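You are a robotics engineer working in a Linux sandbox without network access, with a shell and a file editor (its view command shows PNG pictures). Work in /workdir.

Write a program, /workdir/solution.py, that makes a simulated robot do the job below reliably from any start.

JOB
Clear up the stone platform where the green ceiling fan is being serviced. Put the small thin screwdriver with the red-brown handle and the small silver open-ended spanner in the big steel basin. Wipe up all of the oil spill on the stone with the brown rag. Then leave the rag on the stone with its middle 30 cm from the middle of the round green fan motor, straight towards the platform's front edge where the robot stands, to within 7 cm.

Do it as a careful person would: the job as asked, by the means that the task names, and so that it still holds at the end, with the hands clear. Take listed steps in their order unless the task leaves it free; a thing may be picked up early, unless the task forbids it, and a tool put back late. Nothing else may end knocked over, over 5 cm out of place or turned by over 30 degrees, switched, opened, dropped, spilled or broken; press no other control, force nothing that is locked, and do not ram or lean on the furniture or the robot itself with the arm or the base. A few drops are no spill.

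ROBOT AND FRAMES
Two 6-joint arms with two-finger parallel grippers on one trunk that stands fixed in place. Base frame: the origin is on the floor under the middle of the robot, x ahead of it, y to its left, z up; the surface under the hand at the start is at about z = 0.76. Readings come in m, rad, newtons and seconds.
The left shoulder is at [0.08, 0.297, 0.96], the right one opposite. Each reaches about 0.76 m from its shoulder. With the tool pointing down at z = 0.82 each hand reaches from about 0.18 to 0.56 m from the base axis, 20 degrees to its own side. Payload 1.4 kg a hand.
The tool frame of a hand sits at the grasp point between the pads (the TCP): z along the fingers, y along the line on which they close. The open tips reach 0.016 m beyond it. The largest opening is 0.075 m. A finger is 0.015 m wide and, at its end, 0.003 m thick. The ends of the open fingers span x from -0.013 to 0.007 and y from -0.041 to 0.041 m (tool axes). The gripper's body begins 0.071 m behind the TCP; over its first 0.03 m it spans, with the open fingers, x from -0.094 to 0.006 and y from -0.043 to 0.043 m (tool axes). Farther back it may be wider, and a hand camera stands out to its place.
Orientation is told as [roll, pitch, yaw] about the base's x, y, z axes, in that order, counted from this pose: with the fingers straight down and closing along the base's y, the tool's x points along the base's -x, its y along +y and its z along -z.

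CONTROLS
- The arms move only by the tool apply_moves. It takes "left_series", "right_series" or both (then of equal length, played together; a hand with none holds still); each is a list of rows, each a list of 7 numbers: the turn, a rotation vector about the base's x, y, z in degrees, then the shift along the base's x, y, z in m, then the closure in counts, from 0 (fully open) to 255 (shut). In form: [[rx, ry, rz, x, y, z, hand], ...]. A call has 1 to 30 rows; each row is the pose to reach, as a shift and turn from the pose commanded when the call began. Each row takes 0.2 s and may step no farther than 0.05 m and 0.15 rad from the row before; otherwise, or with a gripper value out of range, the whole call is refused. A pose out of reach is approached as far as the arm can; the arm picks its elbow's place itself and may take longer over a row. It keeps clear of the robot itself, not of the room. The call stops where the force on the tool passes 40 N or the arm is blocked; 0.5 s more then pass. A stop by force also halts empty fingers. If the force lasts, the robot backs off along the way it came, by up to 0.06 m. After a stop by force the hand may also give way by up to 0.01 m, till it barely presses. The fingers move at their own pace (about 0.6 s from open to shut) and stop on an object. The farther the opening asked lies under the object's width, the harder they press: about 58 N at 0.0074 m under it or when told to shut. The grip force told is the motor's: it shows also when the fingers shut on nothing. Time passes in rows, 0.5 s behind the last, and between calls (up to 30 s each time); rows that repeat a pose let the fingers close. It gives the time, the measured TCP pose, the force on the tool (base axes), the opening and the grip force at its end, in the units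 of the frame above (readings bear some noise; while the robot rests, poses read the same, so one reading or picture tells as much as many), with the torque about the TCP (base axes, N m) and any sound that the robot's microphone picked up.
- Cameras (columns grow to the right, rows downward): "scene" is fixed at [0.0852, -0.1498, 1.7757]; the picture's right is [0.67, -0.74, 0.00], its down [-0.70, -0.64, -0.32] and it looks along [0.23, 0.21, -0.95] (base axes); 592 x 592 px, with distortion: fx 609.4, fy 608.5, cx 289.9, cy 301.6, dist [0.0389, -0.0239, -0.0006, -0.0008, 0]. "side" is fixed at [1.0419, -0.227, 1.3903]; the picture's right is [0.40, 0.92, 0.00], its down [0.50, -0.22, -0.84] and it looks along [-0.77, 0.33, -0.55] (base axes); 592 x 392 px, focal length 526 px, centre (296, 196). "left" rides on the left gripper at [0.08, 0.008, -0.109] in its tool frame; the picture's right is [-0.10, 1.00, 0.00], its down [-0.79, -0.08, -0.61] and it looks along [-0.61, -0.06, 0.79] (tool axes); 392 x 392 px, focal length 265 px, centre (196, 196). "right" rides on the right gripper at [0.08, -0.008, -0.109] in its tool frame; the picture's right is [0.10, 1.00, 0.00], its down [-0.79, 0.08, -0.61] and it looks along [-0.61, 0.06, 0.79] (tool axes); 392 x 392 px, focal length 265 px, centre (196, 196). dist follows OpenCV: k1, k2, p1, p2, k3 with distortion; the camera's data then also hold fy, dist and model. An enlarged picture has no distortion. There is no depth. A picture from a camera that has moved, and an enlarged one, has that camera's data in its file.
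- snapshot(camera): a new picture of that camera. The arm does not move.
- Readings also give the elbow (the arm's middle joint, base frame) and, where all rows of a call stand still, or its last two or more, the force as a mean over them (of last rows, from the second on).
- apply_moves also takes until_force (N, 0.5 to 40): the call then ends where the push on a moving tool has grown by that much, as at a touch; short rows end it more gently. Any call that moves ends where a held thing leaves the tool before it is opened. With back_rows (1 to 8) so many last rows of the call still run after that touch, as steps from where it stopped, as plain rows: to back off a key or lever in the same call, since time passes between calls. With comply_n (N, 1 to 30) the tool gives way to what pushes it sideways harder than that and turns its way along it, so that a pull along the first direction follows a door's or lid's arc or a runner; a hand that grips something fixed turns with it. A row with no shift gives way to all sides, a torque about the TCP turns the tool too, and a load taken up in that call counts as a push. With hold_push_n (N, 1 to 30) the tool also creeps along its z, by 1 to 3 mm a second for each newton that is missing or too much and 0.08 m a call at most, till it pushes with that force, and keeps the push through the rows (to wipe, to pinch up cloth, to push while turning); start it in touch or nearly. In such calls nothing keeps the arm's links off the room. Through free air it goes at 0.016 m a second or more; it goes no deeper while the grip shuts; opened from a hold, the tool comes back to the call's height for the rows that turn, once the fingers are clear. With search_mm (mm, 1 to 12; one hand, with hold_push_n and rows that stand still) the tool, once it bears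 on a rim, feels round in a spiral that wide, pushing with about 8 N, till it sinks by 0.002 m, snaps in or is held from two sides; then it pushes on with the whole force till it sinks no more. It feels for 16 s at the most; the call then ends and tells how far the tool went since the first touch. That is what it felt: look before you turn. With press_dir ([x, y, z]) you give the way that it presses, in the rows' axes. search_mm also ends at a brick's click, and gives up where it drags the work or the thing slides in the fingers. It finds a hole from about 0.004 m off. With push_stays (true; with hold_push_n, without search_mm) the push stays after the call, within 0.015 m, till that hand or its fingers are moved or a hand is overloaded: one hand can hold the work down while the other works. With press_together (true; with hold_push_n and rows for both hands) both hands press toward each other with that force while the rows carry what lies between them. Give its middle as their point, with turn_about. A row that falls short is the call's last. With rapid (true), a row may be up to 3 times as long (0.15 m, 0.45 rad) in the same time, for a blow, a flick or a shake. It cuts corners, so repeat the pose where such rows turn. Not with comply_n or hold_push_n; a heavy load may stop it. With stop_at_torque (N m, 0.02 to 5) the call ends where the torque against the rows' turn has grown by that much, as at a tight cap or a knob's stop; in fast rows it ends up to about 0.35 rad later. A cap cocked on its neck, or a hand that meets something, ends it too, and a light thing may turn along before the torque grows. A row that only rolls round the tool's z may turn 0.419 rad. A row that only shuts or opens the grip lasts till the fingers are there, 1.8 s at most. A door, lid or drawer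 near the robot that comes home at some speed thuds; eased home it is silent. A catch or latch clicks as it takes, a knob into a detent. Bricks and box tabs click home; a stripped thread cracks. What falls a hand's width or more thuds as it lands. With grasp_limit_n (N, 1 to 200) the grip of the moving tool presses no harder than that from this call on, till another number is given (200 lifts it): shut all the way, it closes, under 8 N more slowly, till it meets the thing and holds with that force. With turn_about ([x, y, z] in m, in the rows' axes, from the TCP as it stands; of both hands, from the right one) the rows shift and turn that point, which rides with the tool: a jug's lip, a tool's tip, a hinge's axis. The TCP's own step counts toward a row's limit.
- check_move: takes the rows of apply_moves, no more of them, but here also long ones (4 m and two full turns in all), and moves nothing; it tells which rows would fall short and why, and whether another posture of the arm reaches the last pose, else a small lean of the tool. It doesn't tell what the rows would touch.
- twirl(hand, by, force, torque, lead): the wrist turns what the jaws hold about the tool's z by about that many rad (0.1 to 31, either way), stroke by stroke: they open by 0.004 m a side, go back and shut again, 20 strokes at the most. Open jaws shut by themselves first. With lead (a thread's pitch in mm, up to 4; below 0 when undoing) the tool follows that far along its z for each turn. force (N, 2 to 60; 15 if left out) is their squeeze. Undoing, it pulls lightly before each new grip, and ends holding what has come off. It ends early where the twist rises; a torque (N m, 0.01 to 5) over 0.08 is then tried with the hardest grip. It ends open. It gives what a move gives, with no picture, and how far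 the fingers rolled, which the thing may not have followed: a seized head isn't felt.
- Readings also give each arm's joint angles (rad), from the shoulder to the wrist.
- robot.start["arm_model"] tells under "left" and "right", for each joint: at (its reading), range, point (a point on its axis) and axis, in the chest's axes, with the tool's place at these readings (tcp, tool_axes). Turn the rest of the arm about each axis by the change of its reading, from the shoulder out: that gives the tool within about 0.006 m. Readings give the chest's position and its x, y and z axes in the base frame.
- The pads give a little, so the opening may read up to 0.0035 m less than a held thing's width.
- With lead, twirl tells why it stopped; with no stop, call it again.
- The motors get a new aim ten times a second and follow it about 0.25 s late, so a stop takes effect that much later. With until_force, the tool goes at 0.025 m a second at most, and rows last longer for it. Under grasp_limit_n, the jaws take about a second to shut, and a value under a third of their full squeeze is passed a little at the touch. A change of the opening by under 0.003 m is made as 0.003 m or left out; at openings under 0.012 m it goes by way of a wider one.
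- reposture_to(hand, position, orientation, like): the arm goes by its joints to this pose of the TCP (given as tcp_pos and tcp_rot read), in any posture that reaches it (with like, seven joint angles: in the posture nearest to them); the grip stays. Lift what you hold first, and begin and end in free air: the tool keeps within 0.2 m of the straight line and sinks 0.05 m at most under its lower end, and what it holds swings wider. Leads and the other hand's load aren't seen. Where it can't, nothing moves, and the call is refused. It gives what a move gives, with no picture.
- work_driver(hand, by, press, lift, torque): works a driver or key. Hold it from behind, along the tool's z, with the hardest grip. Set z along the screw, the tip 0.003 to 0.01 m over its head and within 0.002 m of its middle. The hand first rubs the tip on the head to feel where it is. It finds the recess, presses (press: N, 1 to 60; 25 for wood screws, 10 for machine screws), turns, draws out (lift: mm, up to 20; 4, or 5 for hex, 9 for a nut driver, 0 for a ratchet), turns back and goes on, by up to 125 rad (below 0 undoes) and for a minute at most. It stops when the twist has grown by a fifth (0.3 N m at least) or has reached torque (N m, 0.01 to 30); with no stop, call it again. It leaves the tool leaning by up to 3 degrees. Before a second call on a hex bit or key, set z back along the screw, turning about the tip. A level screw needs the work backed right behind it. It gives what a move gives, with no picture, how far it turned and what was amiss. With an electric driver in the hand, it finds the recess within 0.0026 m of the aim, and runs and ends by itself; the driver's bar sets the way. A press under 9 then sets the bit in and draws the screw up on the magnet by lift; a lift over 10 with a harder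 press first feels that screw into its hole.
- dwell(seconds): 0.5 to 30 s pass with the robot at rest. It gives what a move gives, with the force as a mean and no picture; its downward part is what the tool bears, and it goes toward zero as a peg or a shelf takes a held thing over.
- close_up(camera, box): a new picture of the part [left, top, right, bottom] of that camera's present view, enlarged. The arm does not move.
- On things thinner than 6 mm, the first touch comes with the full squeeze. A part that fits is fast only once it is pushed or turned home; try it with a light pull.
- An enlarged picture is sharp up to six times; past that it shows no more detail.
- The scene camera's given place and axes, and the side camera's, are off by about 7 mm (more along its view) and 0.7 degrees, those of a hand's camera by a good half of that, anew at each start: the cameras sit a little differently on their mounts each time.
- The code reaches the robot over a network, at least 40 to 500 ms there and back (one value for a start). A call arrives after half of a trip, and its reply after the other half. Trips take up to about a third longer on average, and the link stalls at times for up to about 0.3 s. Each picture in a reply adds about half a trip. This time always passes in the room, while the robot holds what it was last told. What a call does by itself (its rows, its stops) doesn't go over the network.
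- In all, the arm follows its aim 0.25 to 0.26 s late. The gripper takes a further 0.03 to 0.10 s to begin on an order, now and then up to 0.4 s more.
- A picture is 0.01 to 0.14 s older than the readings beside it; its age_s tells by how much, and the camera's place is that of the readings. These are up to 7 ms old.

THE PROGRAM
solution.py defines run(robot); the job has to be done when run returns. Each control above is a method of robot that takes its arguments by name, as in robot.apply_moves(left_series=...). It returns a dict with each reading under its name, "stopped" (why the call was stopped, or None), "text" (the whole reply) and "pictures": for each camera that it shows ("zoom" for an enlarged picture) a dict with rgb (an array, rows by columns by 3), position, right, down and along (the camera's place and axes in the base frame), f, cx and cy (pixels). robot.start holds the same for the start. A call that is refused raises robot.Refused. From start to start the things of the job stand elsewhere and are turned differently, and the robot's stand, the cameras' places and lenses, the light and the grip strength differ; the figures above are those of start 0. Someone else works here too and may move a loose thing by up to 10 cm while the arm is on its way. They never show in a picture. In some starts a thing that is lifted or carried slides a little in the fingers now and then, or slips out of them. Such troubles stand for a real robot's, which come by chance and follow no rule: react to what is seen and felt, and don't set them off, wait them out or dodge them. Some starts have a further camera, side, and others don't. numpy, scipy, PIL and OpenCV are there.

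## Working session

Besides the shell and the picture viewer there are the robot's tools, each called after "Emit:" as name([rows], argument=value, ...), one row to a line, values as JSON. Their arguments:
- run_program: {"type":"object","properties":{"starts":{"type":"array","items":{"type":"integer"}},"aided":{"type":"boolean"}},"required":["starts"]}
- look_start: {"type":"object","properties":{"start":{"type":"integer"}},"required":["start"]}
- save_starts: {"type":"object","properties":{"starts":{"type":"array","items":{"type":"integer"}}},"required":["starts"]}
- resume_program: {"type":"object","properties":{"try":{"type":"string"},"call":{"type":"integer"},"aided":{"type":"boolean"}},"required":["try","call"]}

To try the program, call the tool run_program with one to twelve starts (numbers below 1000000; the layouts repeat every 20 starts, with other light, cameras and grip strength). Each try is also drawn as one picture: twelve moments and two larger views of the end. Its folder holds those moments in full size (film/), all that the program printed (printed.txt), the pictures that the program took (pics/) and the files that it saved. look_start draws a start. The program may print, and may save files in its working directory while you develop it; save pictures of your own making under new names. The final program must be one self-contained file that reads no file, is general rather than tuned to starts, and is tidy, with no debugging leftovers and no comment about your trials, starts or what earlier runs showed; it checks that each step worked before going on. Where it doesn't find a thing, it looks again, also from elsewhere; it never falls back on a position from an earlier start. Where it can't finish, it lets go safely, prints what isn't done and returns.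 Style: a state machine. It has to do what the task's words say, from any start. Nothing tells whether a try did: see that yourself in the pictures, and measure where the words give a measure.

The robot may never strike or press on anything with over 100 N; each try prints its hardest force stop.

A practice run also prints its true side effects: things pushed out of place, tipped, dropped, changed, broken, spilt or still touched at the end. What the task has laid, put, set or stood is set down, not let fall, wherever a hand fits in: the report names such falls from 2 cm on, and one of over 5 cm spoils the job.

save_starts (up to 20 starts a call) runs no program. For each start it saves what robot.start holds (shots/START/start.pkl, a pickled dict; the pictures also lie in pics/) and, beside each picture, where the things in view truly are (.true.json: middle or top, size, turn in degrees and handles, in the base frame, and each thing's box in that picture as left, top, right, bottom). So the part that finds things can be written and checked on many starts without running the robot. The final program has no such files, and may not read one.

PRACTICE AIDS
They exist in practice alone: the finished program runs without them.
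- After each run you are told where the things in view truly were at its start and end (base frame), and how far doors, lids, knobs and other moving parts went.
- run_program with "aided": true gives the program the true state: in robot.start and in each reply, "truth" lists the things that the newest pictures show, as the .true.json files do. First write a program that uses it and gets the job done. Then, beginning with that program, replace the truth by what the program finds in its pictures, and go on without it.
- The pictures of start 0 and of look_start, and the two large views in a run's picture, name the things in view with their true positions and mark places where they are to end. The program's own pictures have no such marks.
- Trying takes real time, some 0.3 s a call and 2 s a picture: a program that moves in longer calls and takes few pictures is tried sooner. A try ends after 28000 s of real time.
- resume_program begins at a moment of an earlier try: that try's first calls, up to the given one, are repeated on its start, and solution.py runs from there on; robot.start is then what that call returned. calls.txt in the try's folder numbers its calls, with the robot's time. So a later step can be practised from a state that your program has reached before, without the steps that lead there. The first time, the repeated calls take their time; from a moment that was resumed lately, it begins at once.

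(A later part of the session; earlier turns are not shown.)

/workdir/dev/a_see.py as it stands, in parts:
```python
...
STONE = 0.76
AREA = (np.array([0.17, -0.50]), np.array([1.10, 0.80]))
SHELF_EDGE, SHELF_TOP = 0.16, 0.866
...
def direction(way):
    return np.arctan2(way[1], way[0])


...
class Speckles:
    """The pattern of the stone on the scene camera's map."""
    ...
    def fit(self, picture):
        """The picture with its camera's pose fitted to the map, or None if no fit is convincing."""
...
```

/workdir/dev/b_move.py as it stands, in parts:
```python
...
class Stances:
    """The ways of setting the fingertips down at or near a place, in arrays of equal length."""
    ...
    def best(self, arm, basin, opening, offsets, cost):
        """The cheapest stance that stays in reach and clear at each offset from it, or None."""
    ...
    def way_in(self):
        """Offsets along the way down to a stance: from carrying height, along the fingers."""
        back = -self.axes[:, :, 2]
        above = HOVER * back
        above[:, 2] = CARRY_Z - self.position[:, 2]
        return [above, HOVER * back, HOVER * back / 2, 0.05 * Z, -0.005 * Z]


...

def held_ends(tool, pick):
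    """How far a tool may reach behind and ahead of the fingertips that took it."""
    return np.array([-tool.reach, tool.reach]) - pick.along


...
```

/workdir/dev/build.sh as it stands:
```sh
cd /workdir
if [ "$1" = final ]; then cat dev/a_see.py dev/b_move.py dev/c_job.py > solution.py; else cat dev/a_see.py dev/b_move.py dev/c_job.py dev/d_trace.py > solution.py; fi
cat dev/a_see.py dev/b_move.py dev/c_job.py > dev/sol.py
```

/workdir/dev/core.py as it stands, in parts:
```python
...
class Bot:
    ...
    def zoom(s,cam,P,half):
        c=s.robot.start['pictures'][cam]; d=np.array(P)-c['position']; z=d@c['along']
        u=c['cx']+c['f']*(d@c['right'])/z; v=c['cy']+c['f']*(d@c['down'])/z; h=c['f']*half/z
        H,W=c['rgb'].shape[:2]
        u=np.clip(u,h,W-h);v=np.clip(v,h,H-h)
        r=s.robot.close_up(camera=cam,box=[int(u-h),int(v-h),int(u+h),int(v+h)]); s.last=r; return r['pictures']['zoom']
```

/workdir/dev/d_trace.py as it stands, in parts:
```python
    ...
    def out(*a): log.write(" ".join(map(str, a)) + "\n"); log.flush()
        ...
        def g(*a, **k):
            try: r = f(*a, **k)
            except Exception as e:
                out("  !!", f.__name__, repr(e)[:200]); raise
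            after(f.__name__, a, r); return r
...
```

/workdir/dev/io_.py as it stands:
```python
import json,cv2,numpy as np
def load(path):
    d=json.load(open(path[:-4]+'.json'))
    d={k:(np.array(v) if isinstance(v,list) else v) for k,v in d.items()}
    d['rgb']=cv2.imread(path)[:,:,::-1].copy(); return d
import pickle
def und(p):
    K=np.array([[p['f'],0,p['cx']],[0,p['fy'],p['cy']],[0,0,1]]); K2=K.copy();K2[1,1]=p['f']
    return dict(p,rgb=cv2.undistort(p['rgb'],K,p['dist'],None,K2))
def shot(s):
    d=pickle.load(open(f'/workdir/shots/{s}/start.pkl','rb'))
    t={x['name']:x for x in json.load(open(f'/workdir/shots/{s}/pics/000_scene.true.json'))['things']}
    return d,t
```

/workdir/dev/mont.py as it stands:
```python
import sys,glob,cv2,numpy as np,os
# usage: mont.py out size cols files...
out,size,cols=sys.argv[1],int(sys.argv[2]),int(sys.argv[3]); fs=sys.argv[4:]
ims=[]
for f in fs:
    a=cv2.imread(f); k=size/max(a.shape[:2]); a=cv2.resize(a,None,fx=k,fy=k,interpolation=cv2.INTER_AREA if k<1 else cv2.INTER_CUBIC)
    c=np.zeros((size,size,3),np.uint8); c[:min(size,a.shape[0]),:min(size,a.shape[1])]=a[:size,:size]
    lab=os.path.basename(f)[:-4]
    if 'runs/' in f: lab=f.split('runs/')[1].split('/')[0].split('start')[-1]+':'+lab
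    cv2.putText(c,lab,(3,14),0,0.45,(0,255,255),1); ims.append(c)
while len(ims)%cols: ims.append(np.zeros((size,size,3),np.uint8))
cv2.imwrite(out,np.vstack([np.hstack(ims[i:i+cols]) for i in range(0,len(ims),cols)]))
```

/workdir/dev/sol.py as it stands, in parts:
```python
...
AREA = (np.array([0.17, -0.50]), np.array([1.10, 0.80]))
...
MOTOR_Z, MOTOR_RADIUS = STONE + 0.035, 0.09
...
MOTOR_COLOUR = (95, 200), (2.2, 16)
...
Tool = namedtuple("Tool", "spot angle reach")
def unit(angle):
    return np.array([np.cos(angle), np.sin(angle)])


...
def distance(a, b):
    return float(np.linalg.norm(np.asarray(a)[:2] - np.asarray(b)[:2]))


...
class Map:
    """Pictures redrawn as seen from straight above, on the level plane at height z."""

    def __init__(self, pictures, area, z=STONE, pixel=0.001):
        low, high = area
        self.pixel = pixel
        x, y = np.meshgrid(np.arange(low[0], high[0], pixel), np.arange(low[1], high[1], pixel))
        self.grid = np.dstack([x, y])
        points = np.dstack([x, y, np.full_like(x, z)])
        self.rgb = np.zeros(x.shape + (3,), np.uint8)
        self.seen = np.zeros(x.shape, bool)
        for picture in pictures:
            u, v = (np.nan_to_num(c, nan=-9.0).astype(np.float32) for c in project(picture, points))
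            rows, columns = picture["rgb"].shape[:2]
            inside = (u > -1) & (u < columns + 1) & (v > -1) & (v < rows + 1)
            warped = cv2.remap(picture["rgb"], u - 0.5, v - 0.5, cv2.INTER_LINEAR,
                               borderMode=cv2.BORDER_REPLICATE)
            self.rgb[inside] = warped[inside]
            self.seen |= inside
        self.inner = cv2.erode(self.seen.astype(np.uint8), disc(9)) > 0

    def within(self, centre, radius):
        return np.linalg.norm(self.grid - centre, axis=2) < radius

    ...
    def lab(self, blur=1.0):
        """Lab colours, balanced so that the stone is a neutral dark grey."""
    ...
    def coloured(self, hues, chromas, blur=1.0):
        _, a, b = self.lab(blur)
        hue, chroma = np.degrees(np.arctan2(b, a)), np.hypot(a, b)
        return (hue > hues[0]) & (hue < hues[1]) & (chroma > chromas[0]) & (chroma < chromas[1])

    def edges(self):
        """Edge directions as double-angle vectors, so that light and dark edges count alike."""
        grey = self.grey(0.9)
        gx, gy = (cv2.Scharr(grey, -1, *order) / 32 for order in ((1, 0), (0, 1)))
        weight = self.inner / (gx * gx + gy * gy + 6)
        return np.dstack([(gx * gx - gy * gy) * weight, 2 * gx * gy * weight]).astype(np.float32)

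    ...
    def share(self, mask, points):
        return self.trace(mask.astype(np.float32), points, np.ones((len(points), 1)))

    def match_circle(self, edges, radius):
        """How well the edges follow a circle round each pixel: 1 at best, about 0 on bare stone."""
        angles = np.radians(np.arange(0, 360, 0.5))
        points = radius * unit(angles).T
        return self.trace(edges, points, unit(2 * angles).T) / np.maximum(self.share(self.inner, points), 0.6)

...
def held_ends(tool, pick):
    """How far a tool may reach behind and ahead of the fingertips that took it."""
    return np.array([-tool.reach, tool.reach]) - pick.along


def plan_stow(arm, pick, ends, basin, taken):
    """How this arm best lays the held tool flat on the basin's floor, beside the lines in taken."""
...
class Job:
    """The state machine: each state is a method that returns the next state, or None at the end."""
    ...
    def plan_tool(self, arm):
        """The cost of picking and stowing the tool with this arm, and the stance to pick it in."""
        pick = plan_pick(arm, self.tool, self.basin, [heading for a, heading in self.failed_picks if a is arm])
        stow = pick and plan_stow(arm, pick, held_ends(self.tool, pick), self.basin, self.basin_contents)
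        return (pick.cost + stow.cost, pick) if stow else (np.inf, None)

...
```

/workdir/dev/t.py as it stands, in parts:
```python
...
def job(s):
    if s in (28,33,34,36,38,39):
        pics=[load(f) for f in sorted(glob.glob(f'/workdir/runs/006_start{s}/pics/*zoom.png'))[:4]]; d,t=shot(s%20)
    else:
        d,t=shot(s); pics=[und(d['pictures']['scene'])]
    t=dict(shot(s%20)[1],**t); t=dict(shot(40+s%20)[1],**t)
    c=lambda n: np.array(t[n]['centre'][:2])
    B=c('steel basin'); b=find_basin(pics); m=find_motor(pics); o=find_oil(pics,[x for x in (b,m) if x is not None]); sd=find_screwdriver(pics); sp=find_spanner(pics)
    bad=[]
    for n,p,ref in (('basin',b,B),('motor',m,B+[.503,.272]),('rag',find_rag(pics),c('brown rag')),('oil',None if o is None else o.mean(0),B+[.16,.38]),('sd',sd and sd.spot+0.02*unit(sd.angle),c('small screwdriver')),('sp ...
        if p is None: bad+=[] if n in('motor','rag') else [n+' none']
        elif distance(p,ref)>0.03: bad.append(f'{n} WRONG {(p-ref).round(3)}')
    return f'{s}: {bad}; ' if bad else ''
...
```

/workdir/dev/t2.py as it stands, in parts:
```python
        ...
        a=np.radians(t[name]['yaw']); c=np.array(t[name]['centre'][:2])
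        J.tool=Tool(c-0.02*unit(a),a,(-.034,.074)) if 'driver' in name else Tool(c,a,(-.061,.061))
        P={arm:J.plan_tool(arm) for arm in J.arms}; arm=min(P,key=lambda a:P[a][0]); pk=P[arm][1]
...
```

```bash
cd /workdir && sed -i 's/(-.034,.074))/.074)/; s/(-.061,.061))/.061)/' dev/t2.py && python3 dev/t2.py && cat > dev/t5.py <<'EOF'
import sys,glob,time; sys.path.insert(0,'/workdir/dev')
from sol import *
from io_ import *
import multiprocessing as mp
class R: pass
def job(n):
    rng=np.random.default_rng(n)
    d,t=shot(n); t=dict(shot(40+n)[1],**t); r=R(); r.start=d; J=Job(r)
    J.basin=B=np.array(t['steel basin']['centre'][:2]); out=[]
    for name in ('small screwdriver','small spanner'):
        a=np.radians(t[name]['yaw']); c=np.array(t[name]['centre'][:2])
        for kind in ('moved','slip'):
            for k in range(12):
                if kind=='moved': p=c+rng.uniform(.05,.1)*unit(rng.uniform(0,7)); b=a
                else: p=c+rng.uniform(0,1)*(B-c)+rng.normal(0,.015,2); b=a+rng.normal(0,.7)
                body=p+np.linspace(-.055,.055,9)[:,None]*unit(b)
                if np.linalg.norm(body-B,axis=1).min()<(0.12 if kind=='moved' else 0.1): continue
                J.tool=Tool(p-0.02*unit(b),b,.074) if 'driver' in name else Tool(p,b,.061)
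                ok=min(J.plan_tool(arm)[0] for arm in J.arms)<np.inf
                out.append((kind,ok,n,name[6:9],J.tool.spot.round(2).tolist(),round(np.degrees(b)),round(distance(J.tool.spot,B),3)))
    return out
with mp.Pool() as P: O=sum(P.map(job,range(20)),[])
for kind in ('moved','slip'):
    o=[x for x in O if x[0]==kind]; print(kind,len(o),sum(not x[1] for x in o))
    for x in o:
        if not x[1]: print('  ',x[2:])
EOF
python3 dev/t5.py
```

```text
 0 |l c  0 h  86 t  0 l  0 a  0 > c 23 h -60 t  8 l  0 |l c  3 h   7 t  0 l  0 a  0 > c 34 h -75 t  8 l  0 | rag t 28 a  0 wipe t  8 lay t 16 a  0 11
 1 |r c 10 h 108 t  4 l  0 a  0 > c 16 h  90 t  8 l  0 |l c  1 h 286 t  0 l  0 a  0 > c 45 h -90 t  8 l  0 | rag t 32 a  0 wipe t  8 lay t 16 a  0 11
 2 |l c 28 h  18 t-20 l  0 a  0 > c 94 h-150 t  4 l 16 |r c 28 h 297 t  0 l  5 a  0 > c 27 h  45 t  4 l  8 | rag t 36 a -5 wipe t  8 lay t 16 a  0 11
 3 |l c  0 h -47 t  0 l  0 a  0 > c 59 h  15 t 12 l -8 |l c 16 h 323 t 16 l  0 a  0 > c 53 h -45 t 24 l  0 | rag t 44 a-40 wipe t 24 lay t 20 a  0 11
 4 |r c 20 h  80 t 20 l  0 a  0 > c 28 h -15 t  8 l  0 |r c 65 h  94 t  4 l-10 a-18 > c  5 h  30 t  4 l -8 | rag t 44 a-40 wipe t 24 lay t 20 a  0 11
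 5 |l c  0 h  18 t  0 l  0 a  0 > c 35 h-165 t  4 l  8 |l c  6 h  21 t  4 l  0 a  0 > c 33 h-105 t  8 l  0 | rag t 32 a  0 wipe t  8 lay t 16 a  0 11
 6 |l c  3 h 103 t  0 l  0 a  0 > c 29 h -45 t  8 l  0 |l c  7 h  50 t  0 l  0 a  0 > c 39 h -30 t  8 l  0 | rag t 44 a-10 wipe t 24 lay t 16 a  0 11
 7 |l c 16 h -68 t 16 l  0 a  0 > c 29 h -45 t  8 l  0 |l c 29 h 283 t 28 l  0 a  0 > c 53 h -45 t 24 l -8 | rag t 44 a-10 wipe t 24 lay t 16 a  0 11
 8 |r c  6 h 138 t  0 l  0 a  0 > c 22 h  90 t  8 l  0 |r c 39 h  88 t  0 l  0 a 18 > c 44 h -45 t 12 l  8 | rag t 36 a -5 wipe t  8 lay t 16 a  0 11
 9 |l c  0 h 298 t  0 l  0 a  0 > c 40 h-150 t  4 l  8 |l c 20 h  -6 t 20 l  0 a  0 > c 45 h  30 t 24 l -8 | rag t 44 a-25 wipe t 24 lay t 20 a  0 11
10 |l c  0 h 315 t  0 l  0 a  0 > c 29 h -45 t  8 l  0 |l c 12 h 340 t 12 l  0 a  0 > c 34 h -30 t  8 l  0 | rag t 44 a-10 wipe t 24 lay t 16 a  0 11
11 |r c 18 h  38 t  8 l  0 a  0 > c 12 h -15 t  8 l  0 |l c 16 h 333 t 16 l  0 a  0 > c 66 h  15 t 16 l-16 | rag t 44 a-60 wipe t 28 lay t 24 a  0 11
12 |l c  1 h  86 t  0 l  0 a  0 > c 40 h  60 t  4 l -8 |l c 12 h 327 t 12 l  0 a  0 > c 36 h-120 t 12 l  8 | rag t 44 a-60 wipe t 36 lay t 28 a  0 11
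13 |l c  2 h 297 t  0 l  0 a  0 > c 59 h-120 t 12 l  8 |l c 39 h  84 t -4 l -5 a  0 > c 64 h  45 t  8 l-16 | rag t 44 a-40 wipe t 24 lay t 20 a  0 11
14 |l c  0 h  51 t  0 l  0 a  0 > c 44 h-165 t  4 l  8 |r c 49 h  57 t 12 l  0 a  0 > c 19 h  15 t  8 l  0 | rag t 44 a  0 wipe t 12 lay t 16 a  0 11
15 |r c  4 h  61 t  4 l  0 a  0 > c 16 h  90 t  8 l  0 |r c 19 h 154 t  0 l  0 a  0 > c 33 h  90 t  8 l  0 | rag t 36 a -5 wipe t  8 lay t 16 a  0 11
16 |l c  0 h  66 t  0 l  0 a  0 > c 40 h-150 t  4 l  8 |l c 38 h  79 t  0 l -5 a  0 > c 45 h  15 t  8 l  0 | rag t 44 a-25 wipe t 24 lay t 20 a  0 11
17 |l c 12 h -50 t  8 l  0 a  0 > c 32 h-120 t  8 l  8 |l c 43 h 252 t  0 l 10 a  0 > c 47 h-120 t  8 l  0 | rag t 44 a-25 wipe t 24 lay t 20 a  0 11
18 |r c 11 h 147 t  0 l  0 a  0 > c 22 h -15 t  8 l  0 |r c 93 h  61 t 20 l -5 a -9 > c 33 h  30 t  4 l -8 | rag t 44 a-40 wipe t 24 lay t 20 a  0 11
19 |l c 33 h  52 t-24 l  0 a 18 > c 93 h -60 t 12 l  0 |l c  5 h 346 t  4 l  0 a  0 > c 29 h -75 t  8 l  0 | rag t 28 a  0 wipe t  8 lay t 16 a  0 11
[array([0.41, 0.47, 0.9 ]), array([0.4 , 0.59, 0.92])]
[True, True, True, True, True, True, True, True, True]
moved 447 4
   (19, 'scr', [0.16, 0.11], -128, 0.229)
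   (19, 'scr', [0.13, 0.17], -128, 0.293)
   (19, 'scr', [0.16, 0.16], -128, 0.276)
   (19, 'scr', [0.14, 0.15], -128, 0.276)
slip 217 13
   (2, 'scr', [0.29, -0.07], -179, 0.114)
   (2, 'spa', [0.38, -0.1], 113, 0.122)
   (2, 'spa', [0.39, -0.13], 139, 0.117)
   (3, 'spa', [0.49, -0.05], 129, 0.131)
   (3, 'spa', [0.44, -0.03], 173, 0.115)
   (6, 'scr', [0.45, 0.08], 133, 0.127)
   (7, 'spa', [0.47, 0.05], 124, 0.108)
   (7, 'spa', [0.51, 0.05], 134, 0.143)
   (11, 'scr', [0.41, -0.06], -190, 0.119)
   (13, 'spa', [0.45, -0.04], 146, 0.103)
   (14, 'spa', [0.45, -0.08], -51, 0.12)
   (18, 'scr', [0.36, -0.02], 172, 0.11)
   (19, 'spa', [0.36, 0.0], 157, 0.107)
```

```bash
cd /workdir && cat > dev/t6.py <<'EOF'
import sys,glob,time; sys.path.insert(0,'/workdir/dev')
from sol import *
from io_ import *
import multiprocessing as mp
T=[dict(shot(40+n)[1],**shot(n)[1]) for n in range(20)]
c=lambda t,k: np.array(t[k]['centre'][:2])
B=np.array([c(t,'steel basin') for t in T]); print('basin',B.min(0),B.max(0))
rel={k:np.array([c(t,k) for t in T])-B for k in ('small screwdriver','small spanner','brown rag')}
for k,v in rel.items(): print(k,v.min(0).round(3),v.max(0).round(3), 'min dist',np.linalg.norm(v,axis=1).min().round(3))
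print(np.hstack([B,rel['small screwdriver'],rel['small spanner']]).round(2).tolist())
class R: pass
def job(n):
    rng=np.random.default_rng(n); r=R(); r.start=shot(n%20)[0]; out=[]
    for k in range(25):
        J=Job(r); J.basin=b=rng.uniform(B.min(0)-.01,B.max(0)+.01)
        for name in ('small screwdriver','small spanner'):
            p=b+rng.uniform(rel[name].min(0)-.01,rel[name].max(0)+.01); a=rng.uniform(0,7)
            if np.linalg.norm(p+np.linspace(-.06,.06,9)[:,None]*unit(a)-b,axis=1).min()<.13: continue
            J.tool=Tool(p-0.02*unit(a),a,.074) if 'driver' in name else Tool(p,a,.061)
            P={arm:J.plan_tool(arm) for arm in J.arms}; arm=min(P,key=lambda a:P[a][0]); pk=P[arm][1]
            if pk is None: out.append((999,name[6:9],b.round(2).tolist(),J.tool.spot.round(2).tolist(),round(np.degrees(a)))); continue
            ends=held_ends(J.tool,pk); st=plan_stow(arm,pk,ends,b,J.basin_contents); J.basin_contents.append([st.spot-b+e*unit(st.heading) for e in ends])
            out.append((round(P[arm][0]),name[6:9],b.round(2).tolist(),J.tool.spot.round(2).tolist(),round(np.degrees(a)),'tilt',np.degrees([pk.tilt,st.tilt]).round().tolist(),'lean',np.degrees([pk.lean,st.lean]).round().tolist()))
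    return out
with mp.Pool() as P: O=sum(P.map(job,range(20)),[])
print(len(O),np.percentile([o[0] for o in O],[50,90,99]))
for o in sorted(O,reverse=True)[:14]: print(o)
EOF
python3 dev/t6.py
```

```text
basin [ 0.29 -0.18] [ 0.44 -0.03]
small screwdriver [-0.081  0.181] [0.08  0.419] min dist 0.182
small spanner [0.059 0.049] [0.193 0.259] min dist 0.175
brown rag [0.327 0.179] [0.327 0.18 ] min dist 0.373
[[0.29, -0.08, 0.06, 0.34, 0.12, 0.24], [0.29, -0.13, -0.01, 0.21, 0.1, 0.26], [0.29, -0.18, -0.06, 0.27, 0.19, 0.15], [0.39, -0.13, 0.01, 0.29, 0.12, 0.18], [0.39, -0.13, -0.04, 0.28, 0.06, 0.2], [0.29, -0.13, 0.07, 0.28, 0.11, 0.2], [0.39, -0.03, 0.07, 0.42, 0.07, 0.19], [0.39, -0.03, -0.01, 0.19, 0.17, 0.14], [0.29, -0.18, 0.03, 0.22, 0.17, 0.05], [0.39, -0.08, -0.01, 0.39, 0.18, 0.18], [0.39, -0.03, -0.07, 0.29, 0.14, 0.2], [0.39, -0.18, 0.01, 0.2, 0.13, 0.25], [0.44, -0.03, 0.01, 0.2, 0.09, 0.25], [0.39, -0.13, 0.02, 0.34, 0.17, 0.23], [0.34, -0.13, 0.03, 0.27, 0.17, 0.08], [0.29, -0.18, 0.0, 0.18, 0.12, 0.23], [0.39, -0.08, -0.06, 0.38, 0.16, 0.17], [0.39, -0.08, 0.08, 0.18, 0.19, 0.25], [0.39, -0.13, -0.08, 0.21, 0.18, 0.08], [0.29, -0.08, -0.07, 0.22, 0.15, 0.23]]
884 [ 52.   116.7  188.68]
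(999, 'spa', [0.29, -0.06], [0.38, 0.05], 318)
(235, 'spa', [0.29, -0.07], [0.4, 0.02], 121, 'tilt', [36.0, 20.0], 'lean', [-20.0, 0.0])
(220, 'spa', [0.41, -0.13], [0.53, -0.04], 128, 'tilt', [32.0, 20.0], 'lean', [-20.0, -8.0])
(215, 'spa', [0.43, -0.12], [0.56, -0.03], 134, 'tilt', [36.0, 24.0], 'lean', [-15.0, -8.0])
(204, 'spa', [0.3, -0.09], [0.35, 0.04], 162, 'tilt', [0.0, 12.0], 'lean', [-20.0, -8.0])
(200, 'spa', [0.42, -0.15], [0.61, -0.04], 183, 'tilt', [20.0, 16.0], 'lean', [20.0, 16.0])
(198, 'spa', [0.3, -0.12], [0.44, -0.07], 293, 'tilt', [32.0, 20.0], 'lean', [-15.0, 0.0])
(198, 'spa', [0.28, -0.07], [0.34, 0.06], 337, 'tilt', [0.0, 12.0], 'lean', [-20.0, -8.0])
(192, 'spa', [0.4, -0.1], [0.52, -0.0], 146, 'tilt', [20.0, 16.0], 'lean', [-15.0, -16.0])
(188, 'scr', [0.29, -0.08], [0.19, 0.1], 49, 'tilt', [-24.0, 12.0], 'lean', [0.0, 0.0])
(186, 'spa', [0.4, -0.18], [0.55, 0.01], 210, 'tilt', [-12.0, 16.0], 'lean', [5.0, 16.0])
(183, 'spa', [0.3, -0.18], [0.36, -0.05], 147, 'tilt', [-16.0, 12.0], 'lean', [5.0, 8.0])
(181, 'spa', [0.41, -0.1], [0.6, -0.01], 178, 'tilt', [20.0, 16.0], 'lean', [20.0, 16.0])
(179, 'spa', [0.43, -0.03], [0.6, 0.03], 74, 'tilt', [-8.0, 12.0], 'lean', [-20.0, -8.0])
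```

```bash
cd /workdir && python3 - <<'EOF'
def sub(f,a,b):
    s=open(f).read(); assert s.count(a)==1,(f,a,s.count(a)); open(f,'w').write(s.replace(a,b))
A,B,C='dev/a_see.py','dev/b_move.py','dev/c_job.py'
sub(A,"AREA = (np.array([0.17, -0.50])","AREA = (np.array([0.14, -0.50])")
sub(B,'''def held_ends(tool, pick):''','''def plan_rake(arm, tool, basin, drag):
    """How this arm best sets its shut fingers just behind a tool, to draw it along by drag."""
    ways = Stances(tool.spot - 0.016 * unit(direction(drag)), np.radians(np.arange(-180, 180, 15)),
                   leans=np.arange(-30, 31, 10))
    cost = np.degrees(np.abs(ways.tilt) + np.abs(ways.lean))
    return ways.best(arm, basin, 0.0, ways.way_in() + [np.append(drag, 0)], cost)


def held_ends(tool, pick):''')
EOF
sh dev/build.sh; python3 dev/t.py; cat > dev/t7.py <<'EOF'
import sys,glob,time; sys.path.insert(0,'/workdir/dev')
from sol import *
from io_ import *
import multiprocessing as mp
class R: pass
f=lambda v: 'None' if v is None else f"c{v.cost:3.0f} h{np.degrees(v.heading):4.0f} t{np.degrees(v.tilt):3.0f} l{np.degrees(v.lean):3.0f}"
def job(n):
    rng=np.random.default_rng(n)
    d,t=shot(n); t=dict(shot(40+n)[1],**t); r=R(); r.start=d; J=Job(r)
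    J.basin=B=np.array(t['steel basin']['centre'][:2]); out=[]
    for name in ('small screwdriver','small spanner'):
        a=np.radians(t[name]['yaw']); c=np.array(t[name]['centre'][:2])
        for k in range(4):
            p=B+rng.uniform(.11,.16)*unit(direction(c-B)+rng.normal(0,.3)); b=rng.uniform(0,7)
            body=p+np.linspace(-.055,.055,9)[:,None]*unit(b)
            if np.linalg.norm(body-B,axis=1).min()<0.1: continue
            J.tool=Tool(p-0.02*unit(b),b,.074) if 'driver' in name else Tool(p,b,.061)
            P={arm:J.plan_tool(arm) for arm in J.arms}; arm=min(P,key=lambda a:P[a][0]); pk=P[arm][1]
            if pk is not None and abs(pk.lean)<.2: continue
            n_=unit(b+np.pi/2); n_*=np.sign(n_@(J.tool.spot-B))
            out.append(f"{n} {name[6:9]} d{distance(J.tool.spot,B):.3f} dir{np.degrees(direction(J.tool.spot-B)):.0f} n{np.degrees(direction(n_)):.0f} pick {f(pk)} | "+' | '.join(f(plan_rake(a,J.tool,B,0.07*n_)) for a in J.arms))
    return out
with mp.Pool() as P: O=sum(P.map(job,range(20)),[])
print('\n'.join(O))
EOF
python3 dev/t7.py
```

```text
[None, None, None, None, None] None
34: ['sd WRONG [0.024 0.024]']; 39: ['sd WRONG [0.026 0.026]']; 1: ['oil none']; 3: ['sd WRONG [-0.033  0.043]']; 4: ['sd WRONG [0.008 0.033]']; 5: ['sd WRONG [0.024 0.026]']; 7: ['sd WRONG [-0.007  0.033]']; 11: ['sd WRONG [0.014 0.028]']; 12: ['sd WRONG [0.01  0.047]']; 14: ['sd WRONG [0.019 0.051]']; 15: ['sd WRONG [0.024 0.056]']; 16: ['motor WRONG [-0.051 -0.342]']; 17: ['sd WRONG [-0.032  0.013]']; 19: ['sd none', 'sp none']; 40: ['sp none']; 42: ['sd WRONG [0.05  0.024]']; 43: ['sd WRONG [-0.017  0.035]']; 44: ['sd WRONG [0.011 0.06 ]', 'sp none']; 45: ['sd WRONG [0.05  0.003]']; 47: ['sd WRONG [-0.014  0.05 ]']; 51: ['sd WRONG [0.041 0.016]']; 52: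 ['sd WRONG [-0.003  0.04 ]']; 54: ['sd WRONG [0.026 0.034]']; 55: ['sd WRONG [0.014 0.035]']; 57: ['sd WRONG [-0.027  0.028]']; 59: ['sd WRONG [0.02  0.041]']; 
0 spa d0.125 dir81 n101 pick None | None | None
1 scr d0.123 dir112 n148 pick c176 h 238 t 44 l 15 | None | None
1 scr d0.149 dir100 n80 pick None | c 67 h  60 t-24 l  0 | c 54 h 105 t  0 l  0
1 spa d0.133 dir70 n72 pick None | c132 h -45 t 40 l-30 | None
1 spa d0.120 dir65 n31 pick None | None | None
1 spa d0.124 dir92 n123 pick None | None | None
2 scr d0.136 dir100 n57 pick c155 h 507 t 12 l 15 | c 86 h  45 t-12 l-10 | c102 h  45 t-12 l-10
2 spa d0.130 dir22 n49 pick None | None | None
2 spa d0.136 dir43 n41 pick None | c104 h -30 t  4 l-30 | None
3 scr d0.114 dir55 n51 pick None | None | None
3 scr d0.141 dir73 n84 pick c132 h 354 t  4 l-15 | c 73 h   0 t  0 l-20 | None
3 scr d0.125 dir85 n117 pick c189 h 387 t-24 l-20 | None | None
3 spa d0.132 dir44 n26 pick c168 h 296 t 36 l-15 | None | None
4 scr d0.113 dir60 n61 pick None | None | None
4 scr d0.138 dir94 n101 pick c135 h 371 t -4 l-15 | c 84 h  15 t  0 l-30 | c112 h  30 t 20 l-30
5 scr d0.115 dir87 n64 pick None | None | None
5 spa d0.132 dir89 n90 pick None | None | None
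6 scr d0.123 dir94 n71 pick None | None | None
6 spa d0.110 dir51 n62 pick None | None | None
7 scr d0.125 dir95 n80 pick None | None | None
7 spa d0.138 dir16 n48 pick None | None | None
8 scr d0.121 dir50 n38 pick None | None | None
8 scr d0.121 dir105 n133 pick None | None | None
8 spa d0.119 dir42 n56 pick None | None | None
9 scr d0.155 dir119 n97 pick c127 h 367 t  4 l-15 | c 43 h  60 t-12 l-20 | c 45 h 105 t  0 l-10
9 scr d0.153 dir104 n101 pick c122 h  11 t  0 l-15 | c 44 h  30 t  0 l-30 | c 57 h 105 t  0 l-10
10 spa d0.139 dir54 n62 pick None | c 90 h   0 t  0 l-30 | None
11 scr d0.106 dir91 n102 pick None | None | None
11 scr d0.107 dir95 n110 pick None | None | None
11 scr d0.143 dir105 n115 pick c140 h 385 t  4 l-15 | c 68 h  30 t  0 l-20 | c 74 h  45 t  0 l-10
12 scr d0.137 dir73 n89 pick c138 h 359 t  4 l-15 | c 88 h   0 t  0 l-30 | None
12 spa d0.115 dir72 n77 pick None | None | None
12 spa d0.133 dir85 n102 pick None | c124 h  15 t-16 l-30 | None
12 spa d0.157 dir61 n83 pick c 97 h 353 t  8 l-15 | c 38 h   0 t  4 l-30 | None
13 scr d0.147 dir42 n55 pick c163 h 325 t 20 l-20 | c 77 h  30 t  0 l-20 | None
13 scr d0.125 dir119 n110 pick None | None | None
13 scr d0.140 dir96 n95 pick None | c 79 h  30 t  0 l-20 | c102 h  30 t  8 l-20
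13 spa d0.114 dir67 n58 pick None | None | None
14 scr d0.144 dir136 n115 pick None | None | None
14 spa d0.142 dir73 n70 pick c180 h 340 t 32 l-20 | c 71 h   0 t  0 l-20 | c106 h  15 t 16 l-20
15 scr d0.129 dir97 n48 pick c148 h 138 t  4 l 15 | c114 h  30 t-24 l-30 | None
15 scr d0.144 dir95 n93 pick c149 h 363 t  0 l-20 | c 73 h  30 t -8 l-10 | c 79 h 150 t  0 l 10
16 scr d0.134 dir119 n128 pick None | c109 h  45 t-16 l-30 | None
17 scr d0.140 dir27 n65 pick c174 h 335 t 16 l-20 | c104 h -15 t 12 l-30 | None
17 spa d0.133 dir71 n91 pick c164 h 361 t -4 l-20 | c120 h -45 t 28 l-30 | None
18 scr d0.113 dir135 n136 pick None | None | None
18 scr d0.137 dir113 n101 pick c157 h 191 t -8 l 15 | c 87 h  45 t  0 l-30 | c101 h  45 t  8 l-30
19 scr d0.154 dir88 n85 pick c121 h 355 t  0 l-15 | c 47 h   0 t -4 l-30 | c 57 h  90 t  0 l-10
```

```bash
cd /workdir && python3 - <<'EOF'
import re
s=open('dev/b_move.py').read()
i=s.index('def plan_rake'); j=s.index('def held_ends')
open('dev/b_move.py','w').write(s[:i]+s[j:])
s=open('dev/t.py').read()
s=s.replace("sd and sd.spot+0.02*unit(sd.angle)","sd and min((sd.spot+k*0.02*unit(sd.angle) for k in (1,-1)),key=lambda p:distance(p,c('small screwdriver')))")
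open('dev/t.py','w').write(s)
EOF
sh dev/build.sh; python3 dev/t.py; sed -i 's/np.array(\[0.14, -0.50\])/np.array([0.17, -0.50])/' dev/sol.py; python3 dev/t.py; sh dev/build.sh; python3 dev/mont.py dev/v.png 592 3 shots/16/pics/000_scene.png shots/1/pics/000_scene.png shots/44/pics/000_scene.png
```

```text
[None, None, None, None, None] None
1: ['oil none']; 16: ['motor WRONG [-0.051 -0.342]']; 19: ['sd none', 'sp none']; 40: ['sp none']; 44: ['sp none']; 
[None, None, None, None, None] None
1: ['oil none']; 19: ['sd none', 'sp none']; 40: ['sp none']; 44: ['sp none']; 
```

View /workdir/dev/v.png

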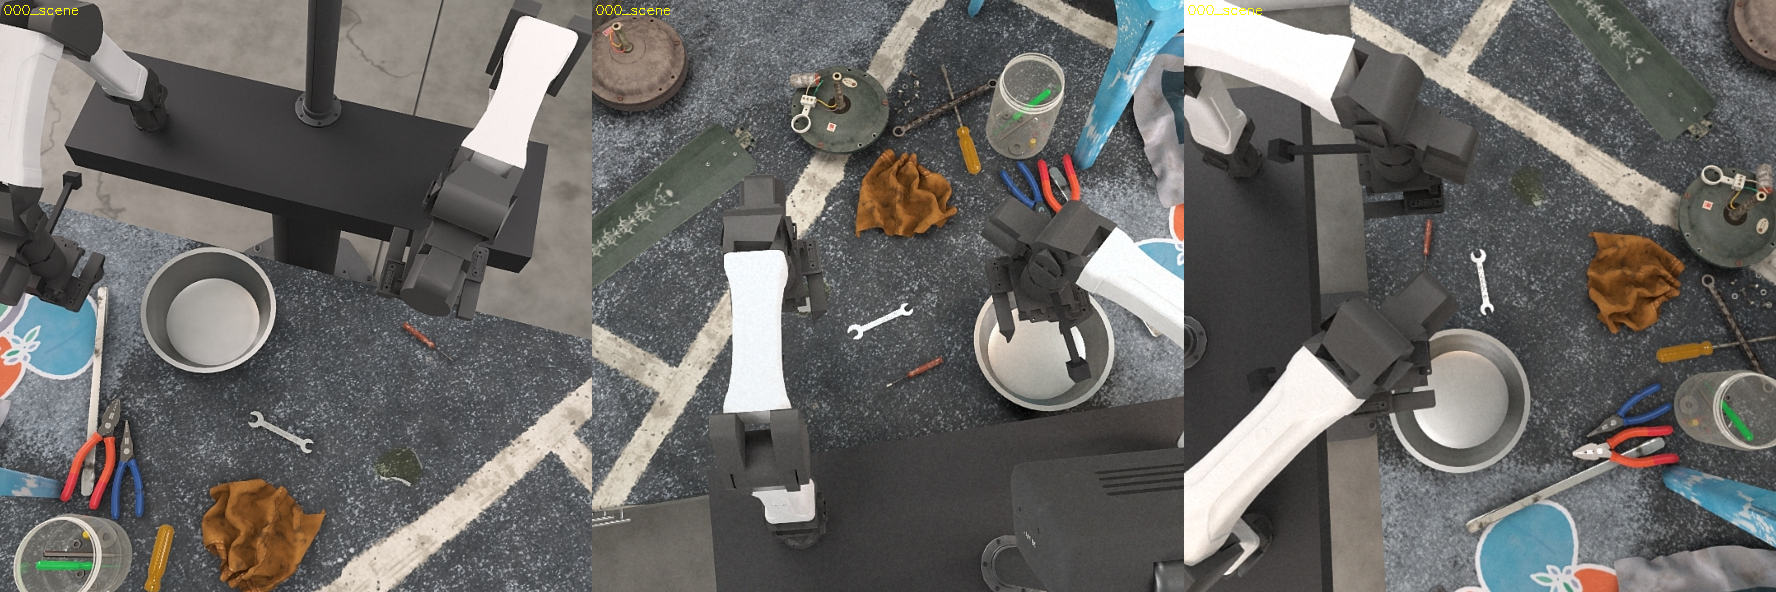

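```bash
cd /workdir && cat > dev/t8.py <<'EOF'
import sys,glob,re,json; sys.path.insert(0,'/workdir/dev')
from sol import *
from io_ import *
import multiprocessing as mp
cv2.setNumThreads(1)
def parts(pics):
    view = Map(pics, AREA, MOTOR_Z, 0.002)
    green = view.coloured(*MOTOR_COLOUR, 1.5)
    circle = unit(np.radians(np.arange(0, 360, 2))).T
    inside, outside = (np.vstack([(MOTOR_RADIUS + step) * circle for step in steps])
                       for steps in ((-0.03, -0.02, -0.012, -0.006), (0.008, 0.014, 0.02)))
    fill = view.share(green, inside) - 1.5 * view.share(green, outside)
    fill /= np.maximum(view.share(view.inner, inside), 0.7)
    outline = view.match_circle(view.edges(), MOTOR_RADIUS)
    L=view.lab()[0]
    light=view.share(L*view.inner,inside)/np.maximum(view.share(view.inner, inside),.01)
    return view,fill,outline,light,view.share(view.inner,inside)
def job(a):
    name,s,fs=a
    pics=[und(shot(s)[0]['pictures']['scene'])] if fs is None else [load(f) for f in fs]
    t=dict(shot(40+s%20)[1],**shot(s%20)[1]); M=np.array(t['steel basin']['centre'][:2])+[.503,.272]
    v,fill,out,light,seen=parts(pics); S=np.minimum(fill,.6)+out; near=v.within(M,.05); r=[]
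    for m in (near,~v.within(M,.08)):
        c=np.unravel_index(np.argmax(np.where(m,S,-9)),S.shape); r+=[S[c],fill[c],out[c],light[c],seen[c]]
    return name,np.round(r,2),(v.grid[c]-M).round(2)
jobs=[(f'shot{s}',s,None) for s in list(range(20))+list(range(40,60))]
for d in sorted(glob.glob('runs/00[6-9]_*')+glob.glob('runs/01*')):
    Z=sorted(glob.glob(d+'/pics/*zoom.png')); s=int(d.split('start')[1])
    if len(Z)>=4: jobs.append((d[5:],s,Z[:4]))
with mp.Pool() as P: O=P.map(job,jobs)
print('lowest true'); [print(o) for o in sorted(O,key=lambda o:o[1][0])[:26]]
print('highest false'); [print(o) for o in sorted(O,key=lambda o:-o[1][5])[:10]]
T=np.array([o[1] for o in O if o[1][4]>.6]); print(len(T),T[:,:5].min(0),np.median(T[:,:5],0),T[:,:5].max(0))
EOF
python3 dev/t8.py | sed 's/array//g; s/ \+/ /g' | tr -d '\n' | sed "s/('/\n('/g; s/highest/\nhighest/"
```

```text
lowest true
('shot40', ([ 1.000e-01, 0.000e+00, 1.000e-01, 1.984e+01, 1.000e-02, 7.300e-01, -2.000e-02, 7.400e-01, 6.802e+01, 1.000e+00], dtype=float32), ([-0.49, -0.26]))
('shot58', ([1.000e-01, 0.000e+00, 1.000e-01, 3.831e+01, 2.000e-02, 7.600e-01, 1.000e-02, 7.600e-01, 6.369e+01, 1.000e+00], dtype=float32), ([-0.51, -0.25]))
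('006_start34', ([ 0.11, 0. , 0.11, 48.25, 0.07, 0.71, 0. , 0.71, 64.28, 1. ], dtype=float32), ([-0.48, -0.28]))
('shot16', ([ 1.200e-01, -0.000e+00, 1.200e-01, 2.799e+01, 1.000e-02, 8.100e-01, 2.500e-01, 5.600e-01, 5.137e+01, 5.700e-01], dtype=float32), ([-0.05, -0.34]))
('008_start19', ([ 0.13, -0. , 0.13, 23.49, 0.09, 0.73, 0. , 0.72, 65.45, 1. ], dtype=float32), ([-0.51, -0.27]))
('shot19', ([ 0.14, 0. , 0.14, 23.32, 0.11, 0.77, -0. , 0.77, 66.73, 1. ], dtype=float32), ([-0.5 , -0.28]))
('shot41', ([ 0.16, 0. , 0.16, 58.25, 0.17, 0.63, -0. , 0.63, 54.63, 1. ], dtype=float32), ([-0.49, -0.26]))
('shot55', ([ 0.16, -0. , 0.16, 31.61, 0.1 , 0.63, 0. , 0.63, 56.78, 1. ], dtype=float32), ([-0.51, -0.25]))
('shot14', ([ 2.000e-01, -0.000e+00, 2.000e-01, 2.838e+01, 2.100e-01, 6.400e-01, 1.000e-02, 6.300e-01, 6.254e+01, 1.000e+00], dtype=float32), ([-0.49, -0.25]))
('shot56', ([ 0.64, 0.32, 0.32, 37.5 , 0.21, 0.73, -0. , 0.73, 59.4 , 1. ], dtype=float32), ([-0.49, -0.29]))
('009_start74', ([ 0.65, 0.34, 0.31, 40.5 , 0.22, 0.68, -0. , 0.68, 63.79, 1. ], dtype=float32), ([-0.47, -0.26]))
('shot9', ([ 0.69, 0.34, 0.35, 39.52, 0.24, 0.75, 0. , 0.75, 59.69, 1. ], dtype=float32), ([-0.48, -0.26]))
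('shot15', ([7.600e-01, 3.900e-01, 3.600e-01, 4.236e+01, 2.800e-01, 6.300e-01, 7.000e-02, 5.600e-01, 7.277e+01, 7.000e-01], dtype=float32), ([-0.4 , -0.51]))
('shot46', ([ 0.78, 0.37, 0.41, 38.61, 0.26, 0.71, -0. , 0.71, 59.23, 1. ], dtype=float32), ([-0.5 , -0.25]))
('010_start89', ([ 0.85, 0.38, 0.47, 39.75, 0.34, 0.7 , -0. , 0.7 , 65.51, 1. ], dtype=float32), ([-0.49, -0.27]))
('shot3', ([ 1.04, 0.49, 0.55, 43.64, 0.43, 0.71, 0. , 0.71, 61.52, 1. ], dtype=float32), ([-0.49, -0.26]))
('shot59', ([ 1.04, 0.58, 0.46, 43.77, 0.43, 0.64, -0.1 , 0.74, 62.78, 1. ], dtype=float32), ([-0.49, -0.27]))
('shot44', ([1.060e+00, 6.900e-01, 4.600e-01, 3.639e+01, 9.800e-01, 5.900e-01, 2.000e-02, 5.700e-01, 5.858e+01, 6.800e-01], dtype=float32), ([-0.39, -0.53]))
('shot12', ([ 1.07, 0.76, 0.47, 36.06, 1. , 0.84, 0.12, 0.71, 66.28, 1. ], dtype=float32), ([-0.51, -0.28]))
('shot49', ([ 1.090e+00, 7.900e-01, 4.900e-01, 3.866e+01, 1.000e+00, 7.500e-01, -1.000e-02, 7.600e-01, 6.237e+01, 1.000e+00], dtype=float32), ([-0.49, -0.25]))
('006_start36', ([ 1.1 , 0.77, 0.5 , 37.49, 1. , 0.81, 0.17, 0.64, 61.98, 0.51], dtype=float32), ([-0.44, -0.69]))
('010_start90', ([ 1.1 , 0.76, 0.5 , 38.32, 1. , 0.69, 0.1 , 0.58, 65.88, 0.34], dtype=float32), ([-0.43, -0.7 ]))
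('006_start39', ([ 1.11, 0.53, 0.59, 40.6 , 0.47, 0.72, 0. , 0.72, 62.97, 1. ], dtype=float32), ([-0.49, -0.3 ]))
('010_start96', ([ 1.11, 0.73, 0.51, 38.89, 1. , 0.71, 0. , 0.71, 61.87, 1. ], dtype=float32), ([-0.51, -0.26]))
('shot5', ([ 1.12, 0.71, 0.52, 40.31, 1. , 0.64, 0. , 0.64, 62.99, 1. ], dtype=float32), ([-0.53, -0.25]))
('shot11', ([ 1.12, 0.78, 0.52, 40.08, 0.94, 0.58, 0.12, 0.46, 41.16, 0.56], dtype=float32), ([-0.01, -0.3 ]))
highest false
('009_start62', ([ 1.21, 0.74, 0.61, 40.08, 0.87, 1.02, 0.61, 0.42, 33.4 , 0.88], dtype=float32), ([0.03, 0.63]))
('010_start62', ([ 1.21, 0.74, 0.61, 40.08, 0.87, 1.02, 0.61, 0.42, 33.4 , 0.88], dtype=float32), ([0.03, 0.63]))
('010_start92', ([ 1.33, 0.84, 0.73, 37.38, 0.73, 0.98, 0.19, 0.78, 60.9 , 0.54], dtype=float32), ([-0.43, -0.71]))
('010_start87', ([ 1.16, 0.73, 0.56, 37.87, 1. , 0.93, 0.19, 0.74, 55.91, 0.49], dtype=float32), ([-0.44, -0.69]))
('shot12', ([ 1.07, 0.76, 0.47, 36.06, 1. , 0.84, 0.12, 0.71, 66.28, 1. ], dtype=float32), ([-0.51, -0.28]))
('010_start86', ([ 1.21, 0.68, 0.61, 36.89, 0.48, 0.82, 0.22, 0.59, 57.15, 0.54], dtype=float32), ([-0.42, -0.68]))
('shot16', ([ 1.200e-01, -0.000e+00, 1.200e-01, 2.799e+01, 1.000e-02, 8.100e-01, 2.500e-01, 5.600e-01, 5.137e+01, 5.700e-01], dtype=float32), ([-0.05, -0.34]))
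('006_start36', ([ 1.1 , 0.77, 0.5 , 37.49, 1. , 0.81, 0.17, 0.64, 61.98, 0.51], dtype=float32), ([-0.44, -0.69]))
('shot57', ([ 1.21, 0.73, 0.61, 38.03, 1. , 0.78, -0. , 0.78, 66.52, 1. ], dtype=float32), ([-0.52, -0.28]))
('shot0', ([ 1.14, 0.73, 0.54, 39.4 , 1. , 0.77, -0. , 0.77, 69.11, 1. ], dtype=float32), ([-0.52, -0.29]))42 [ 1.06 0.69 0.46 35.26 0.61] [ 1.17 0.765 0.57 38.7 1. ] [ 1.33 0.84 0.73 42.62 1. ]
```

```bash
cd /workdir && cat > dev/t9.py <<'EOF'
exec(open('/workdir/dev/t8.py').read().split('def job')[0])
d='runs/010_start62'; P=[load(f) for f in sorted(glob.glob(d+'/pics/*zoom.png'))[:4]]
v=Map(P,AREA,MOTOR_Z,.002); g=v.coloured(*MOTOR_COLOUR,1.5)
ims=[v.rgb[...,::-1],cv2.cvtColor(g.astype('u1')*255,cv2.COLOR_GRAY2BGR)]
for d in ('runs/008_start19','runs/009_start74'):
    fs=sorted(glob.glob(d+'/pics/*.png')); sp=Speckles([load(f) for f in fs if 'zoom' in f][:4])
    for f in fs:
        if ('left' in f or 'right' in f) and '/000' not in f:
            p=load(f)
            if p['position'][2]>1.05:
                q=sp.fit(p); v,fill,out,light,seen=parts([q or p]); S=np.minimum(fill,.6)+out; c=np.unravel_index(np.argmax(S),S.shape)
                print(f,q is not None,v.grid[c],np.round([fill[c],out[c],light[c],seen[c]],2).tolist()); last=v
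    ims+=[last.rgb[...,::-1],cv2.cvtColor(last.coloured(*MOTOR_COLOUR,1.5).astype('u1')*255,cv2.COLOR_GRAY2BGR)] if '19' in d else []
cv2.imwrite('dev/v.png',np.hstack(ims))
EOF
python3 dev/t9.py; grep -h find_motor runs/008_start19/log.txt runs/009_start74/log.txt runs/010_start89/log.txt
```

```text
runs/008_start19/pics/085_left.png True [0.786 0.186] [0.5899999737739563, 0.5400000214576721, 38.18000030517578, 1.0]
runs/008_start19/pics/088_left.png True [0.786 0.186] [0.6200000047683716, 0.47999998927116394, 38.54999923706055, 1.0]
runs/008_start19/pics/139_left.png True [0.786 0.186] [0.6100000143051147, 0.5, 37.90999984741211, 1.0]
runs/008_start19/pics/142_left.png True [0.786 0.186] [0.5699999928474426, 0.4699999988079071, 38.619998931884766, 1.0]
runs/009_start74/pics/082_left.png True [0.858 0.154] [0.6200000047683716, 0.5199999809265137, 38.25, 1.0]
runs/009_start74/pics/129_left.png True [0.858 0.154] [0.6299999952316284, 0.5400000214576721, 38.709999084472656, 1.0]
    find_motor None
    find_motor None
    find_motor [0.786, 0.186]
    find_motor [0.786, 0.186]
    find_motor None
    find_motor None
    find_motor [0.786, 0.186]
    find_motor [0.786, 0.186]
    find_motor None
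    find_motor [0.858, 0.154]
    find_motor None
    find_motor [0.858, 0.154]
    find_motor [0.898, 0.192]
    find_motor [0.898, 0.192]
```

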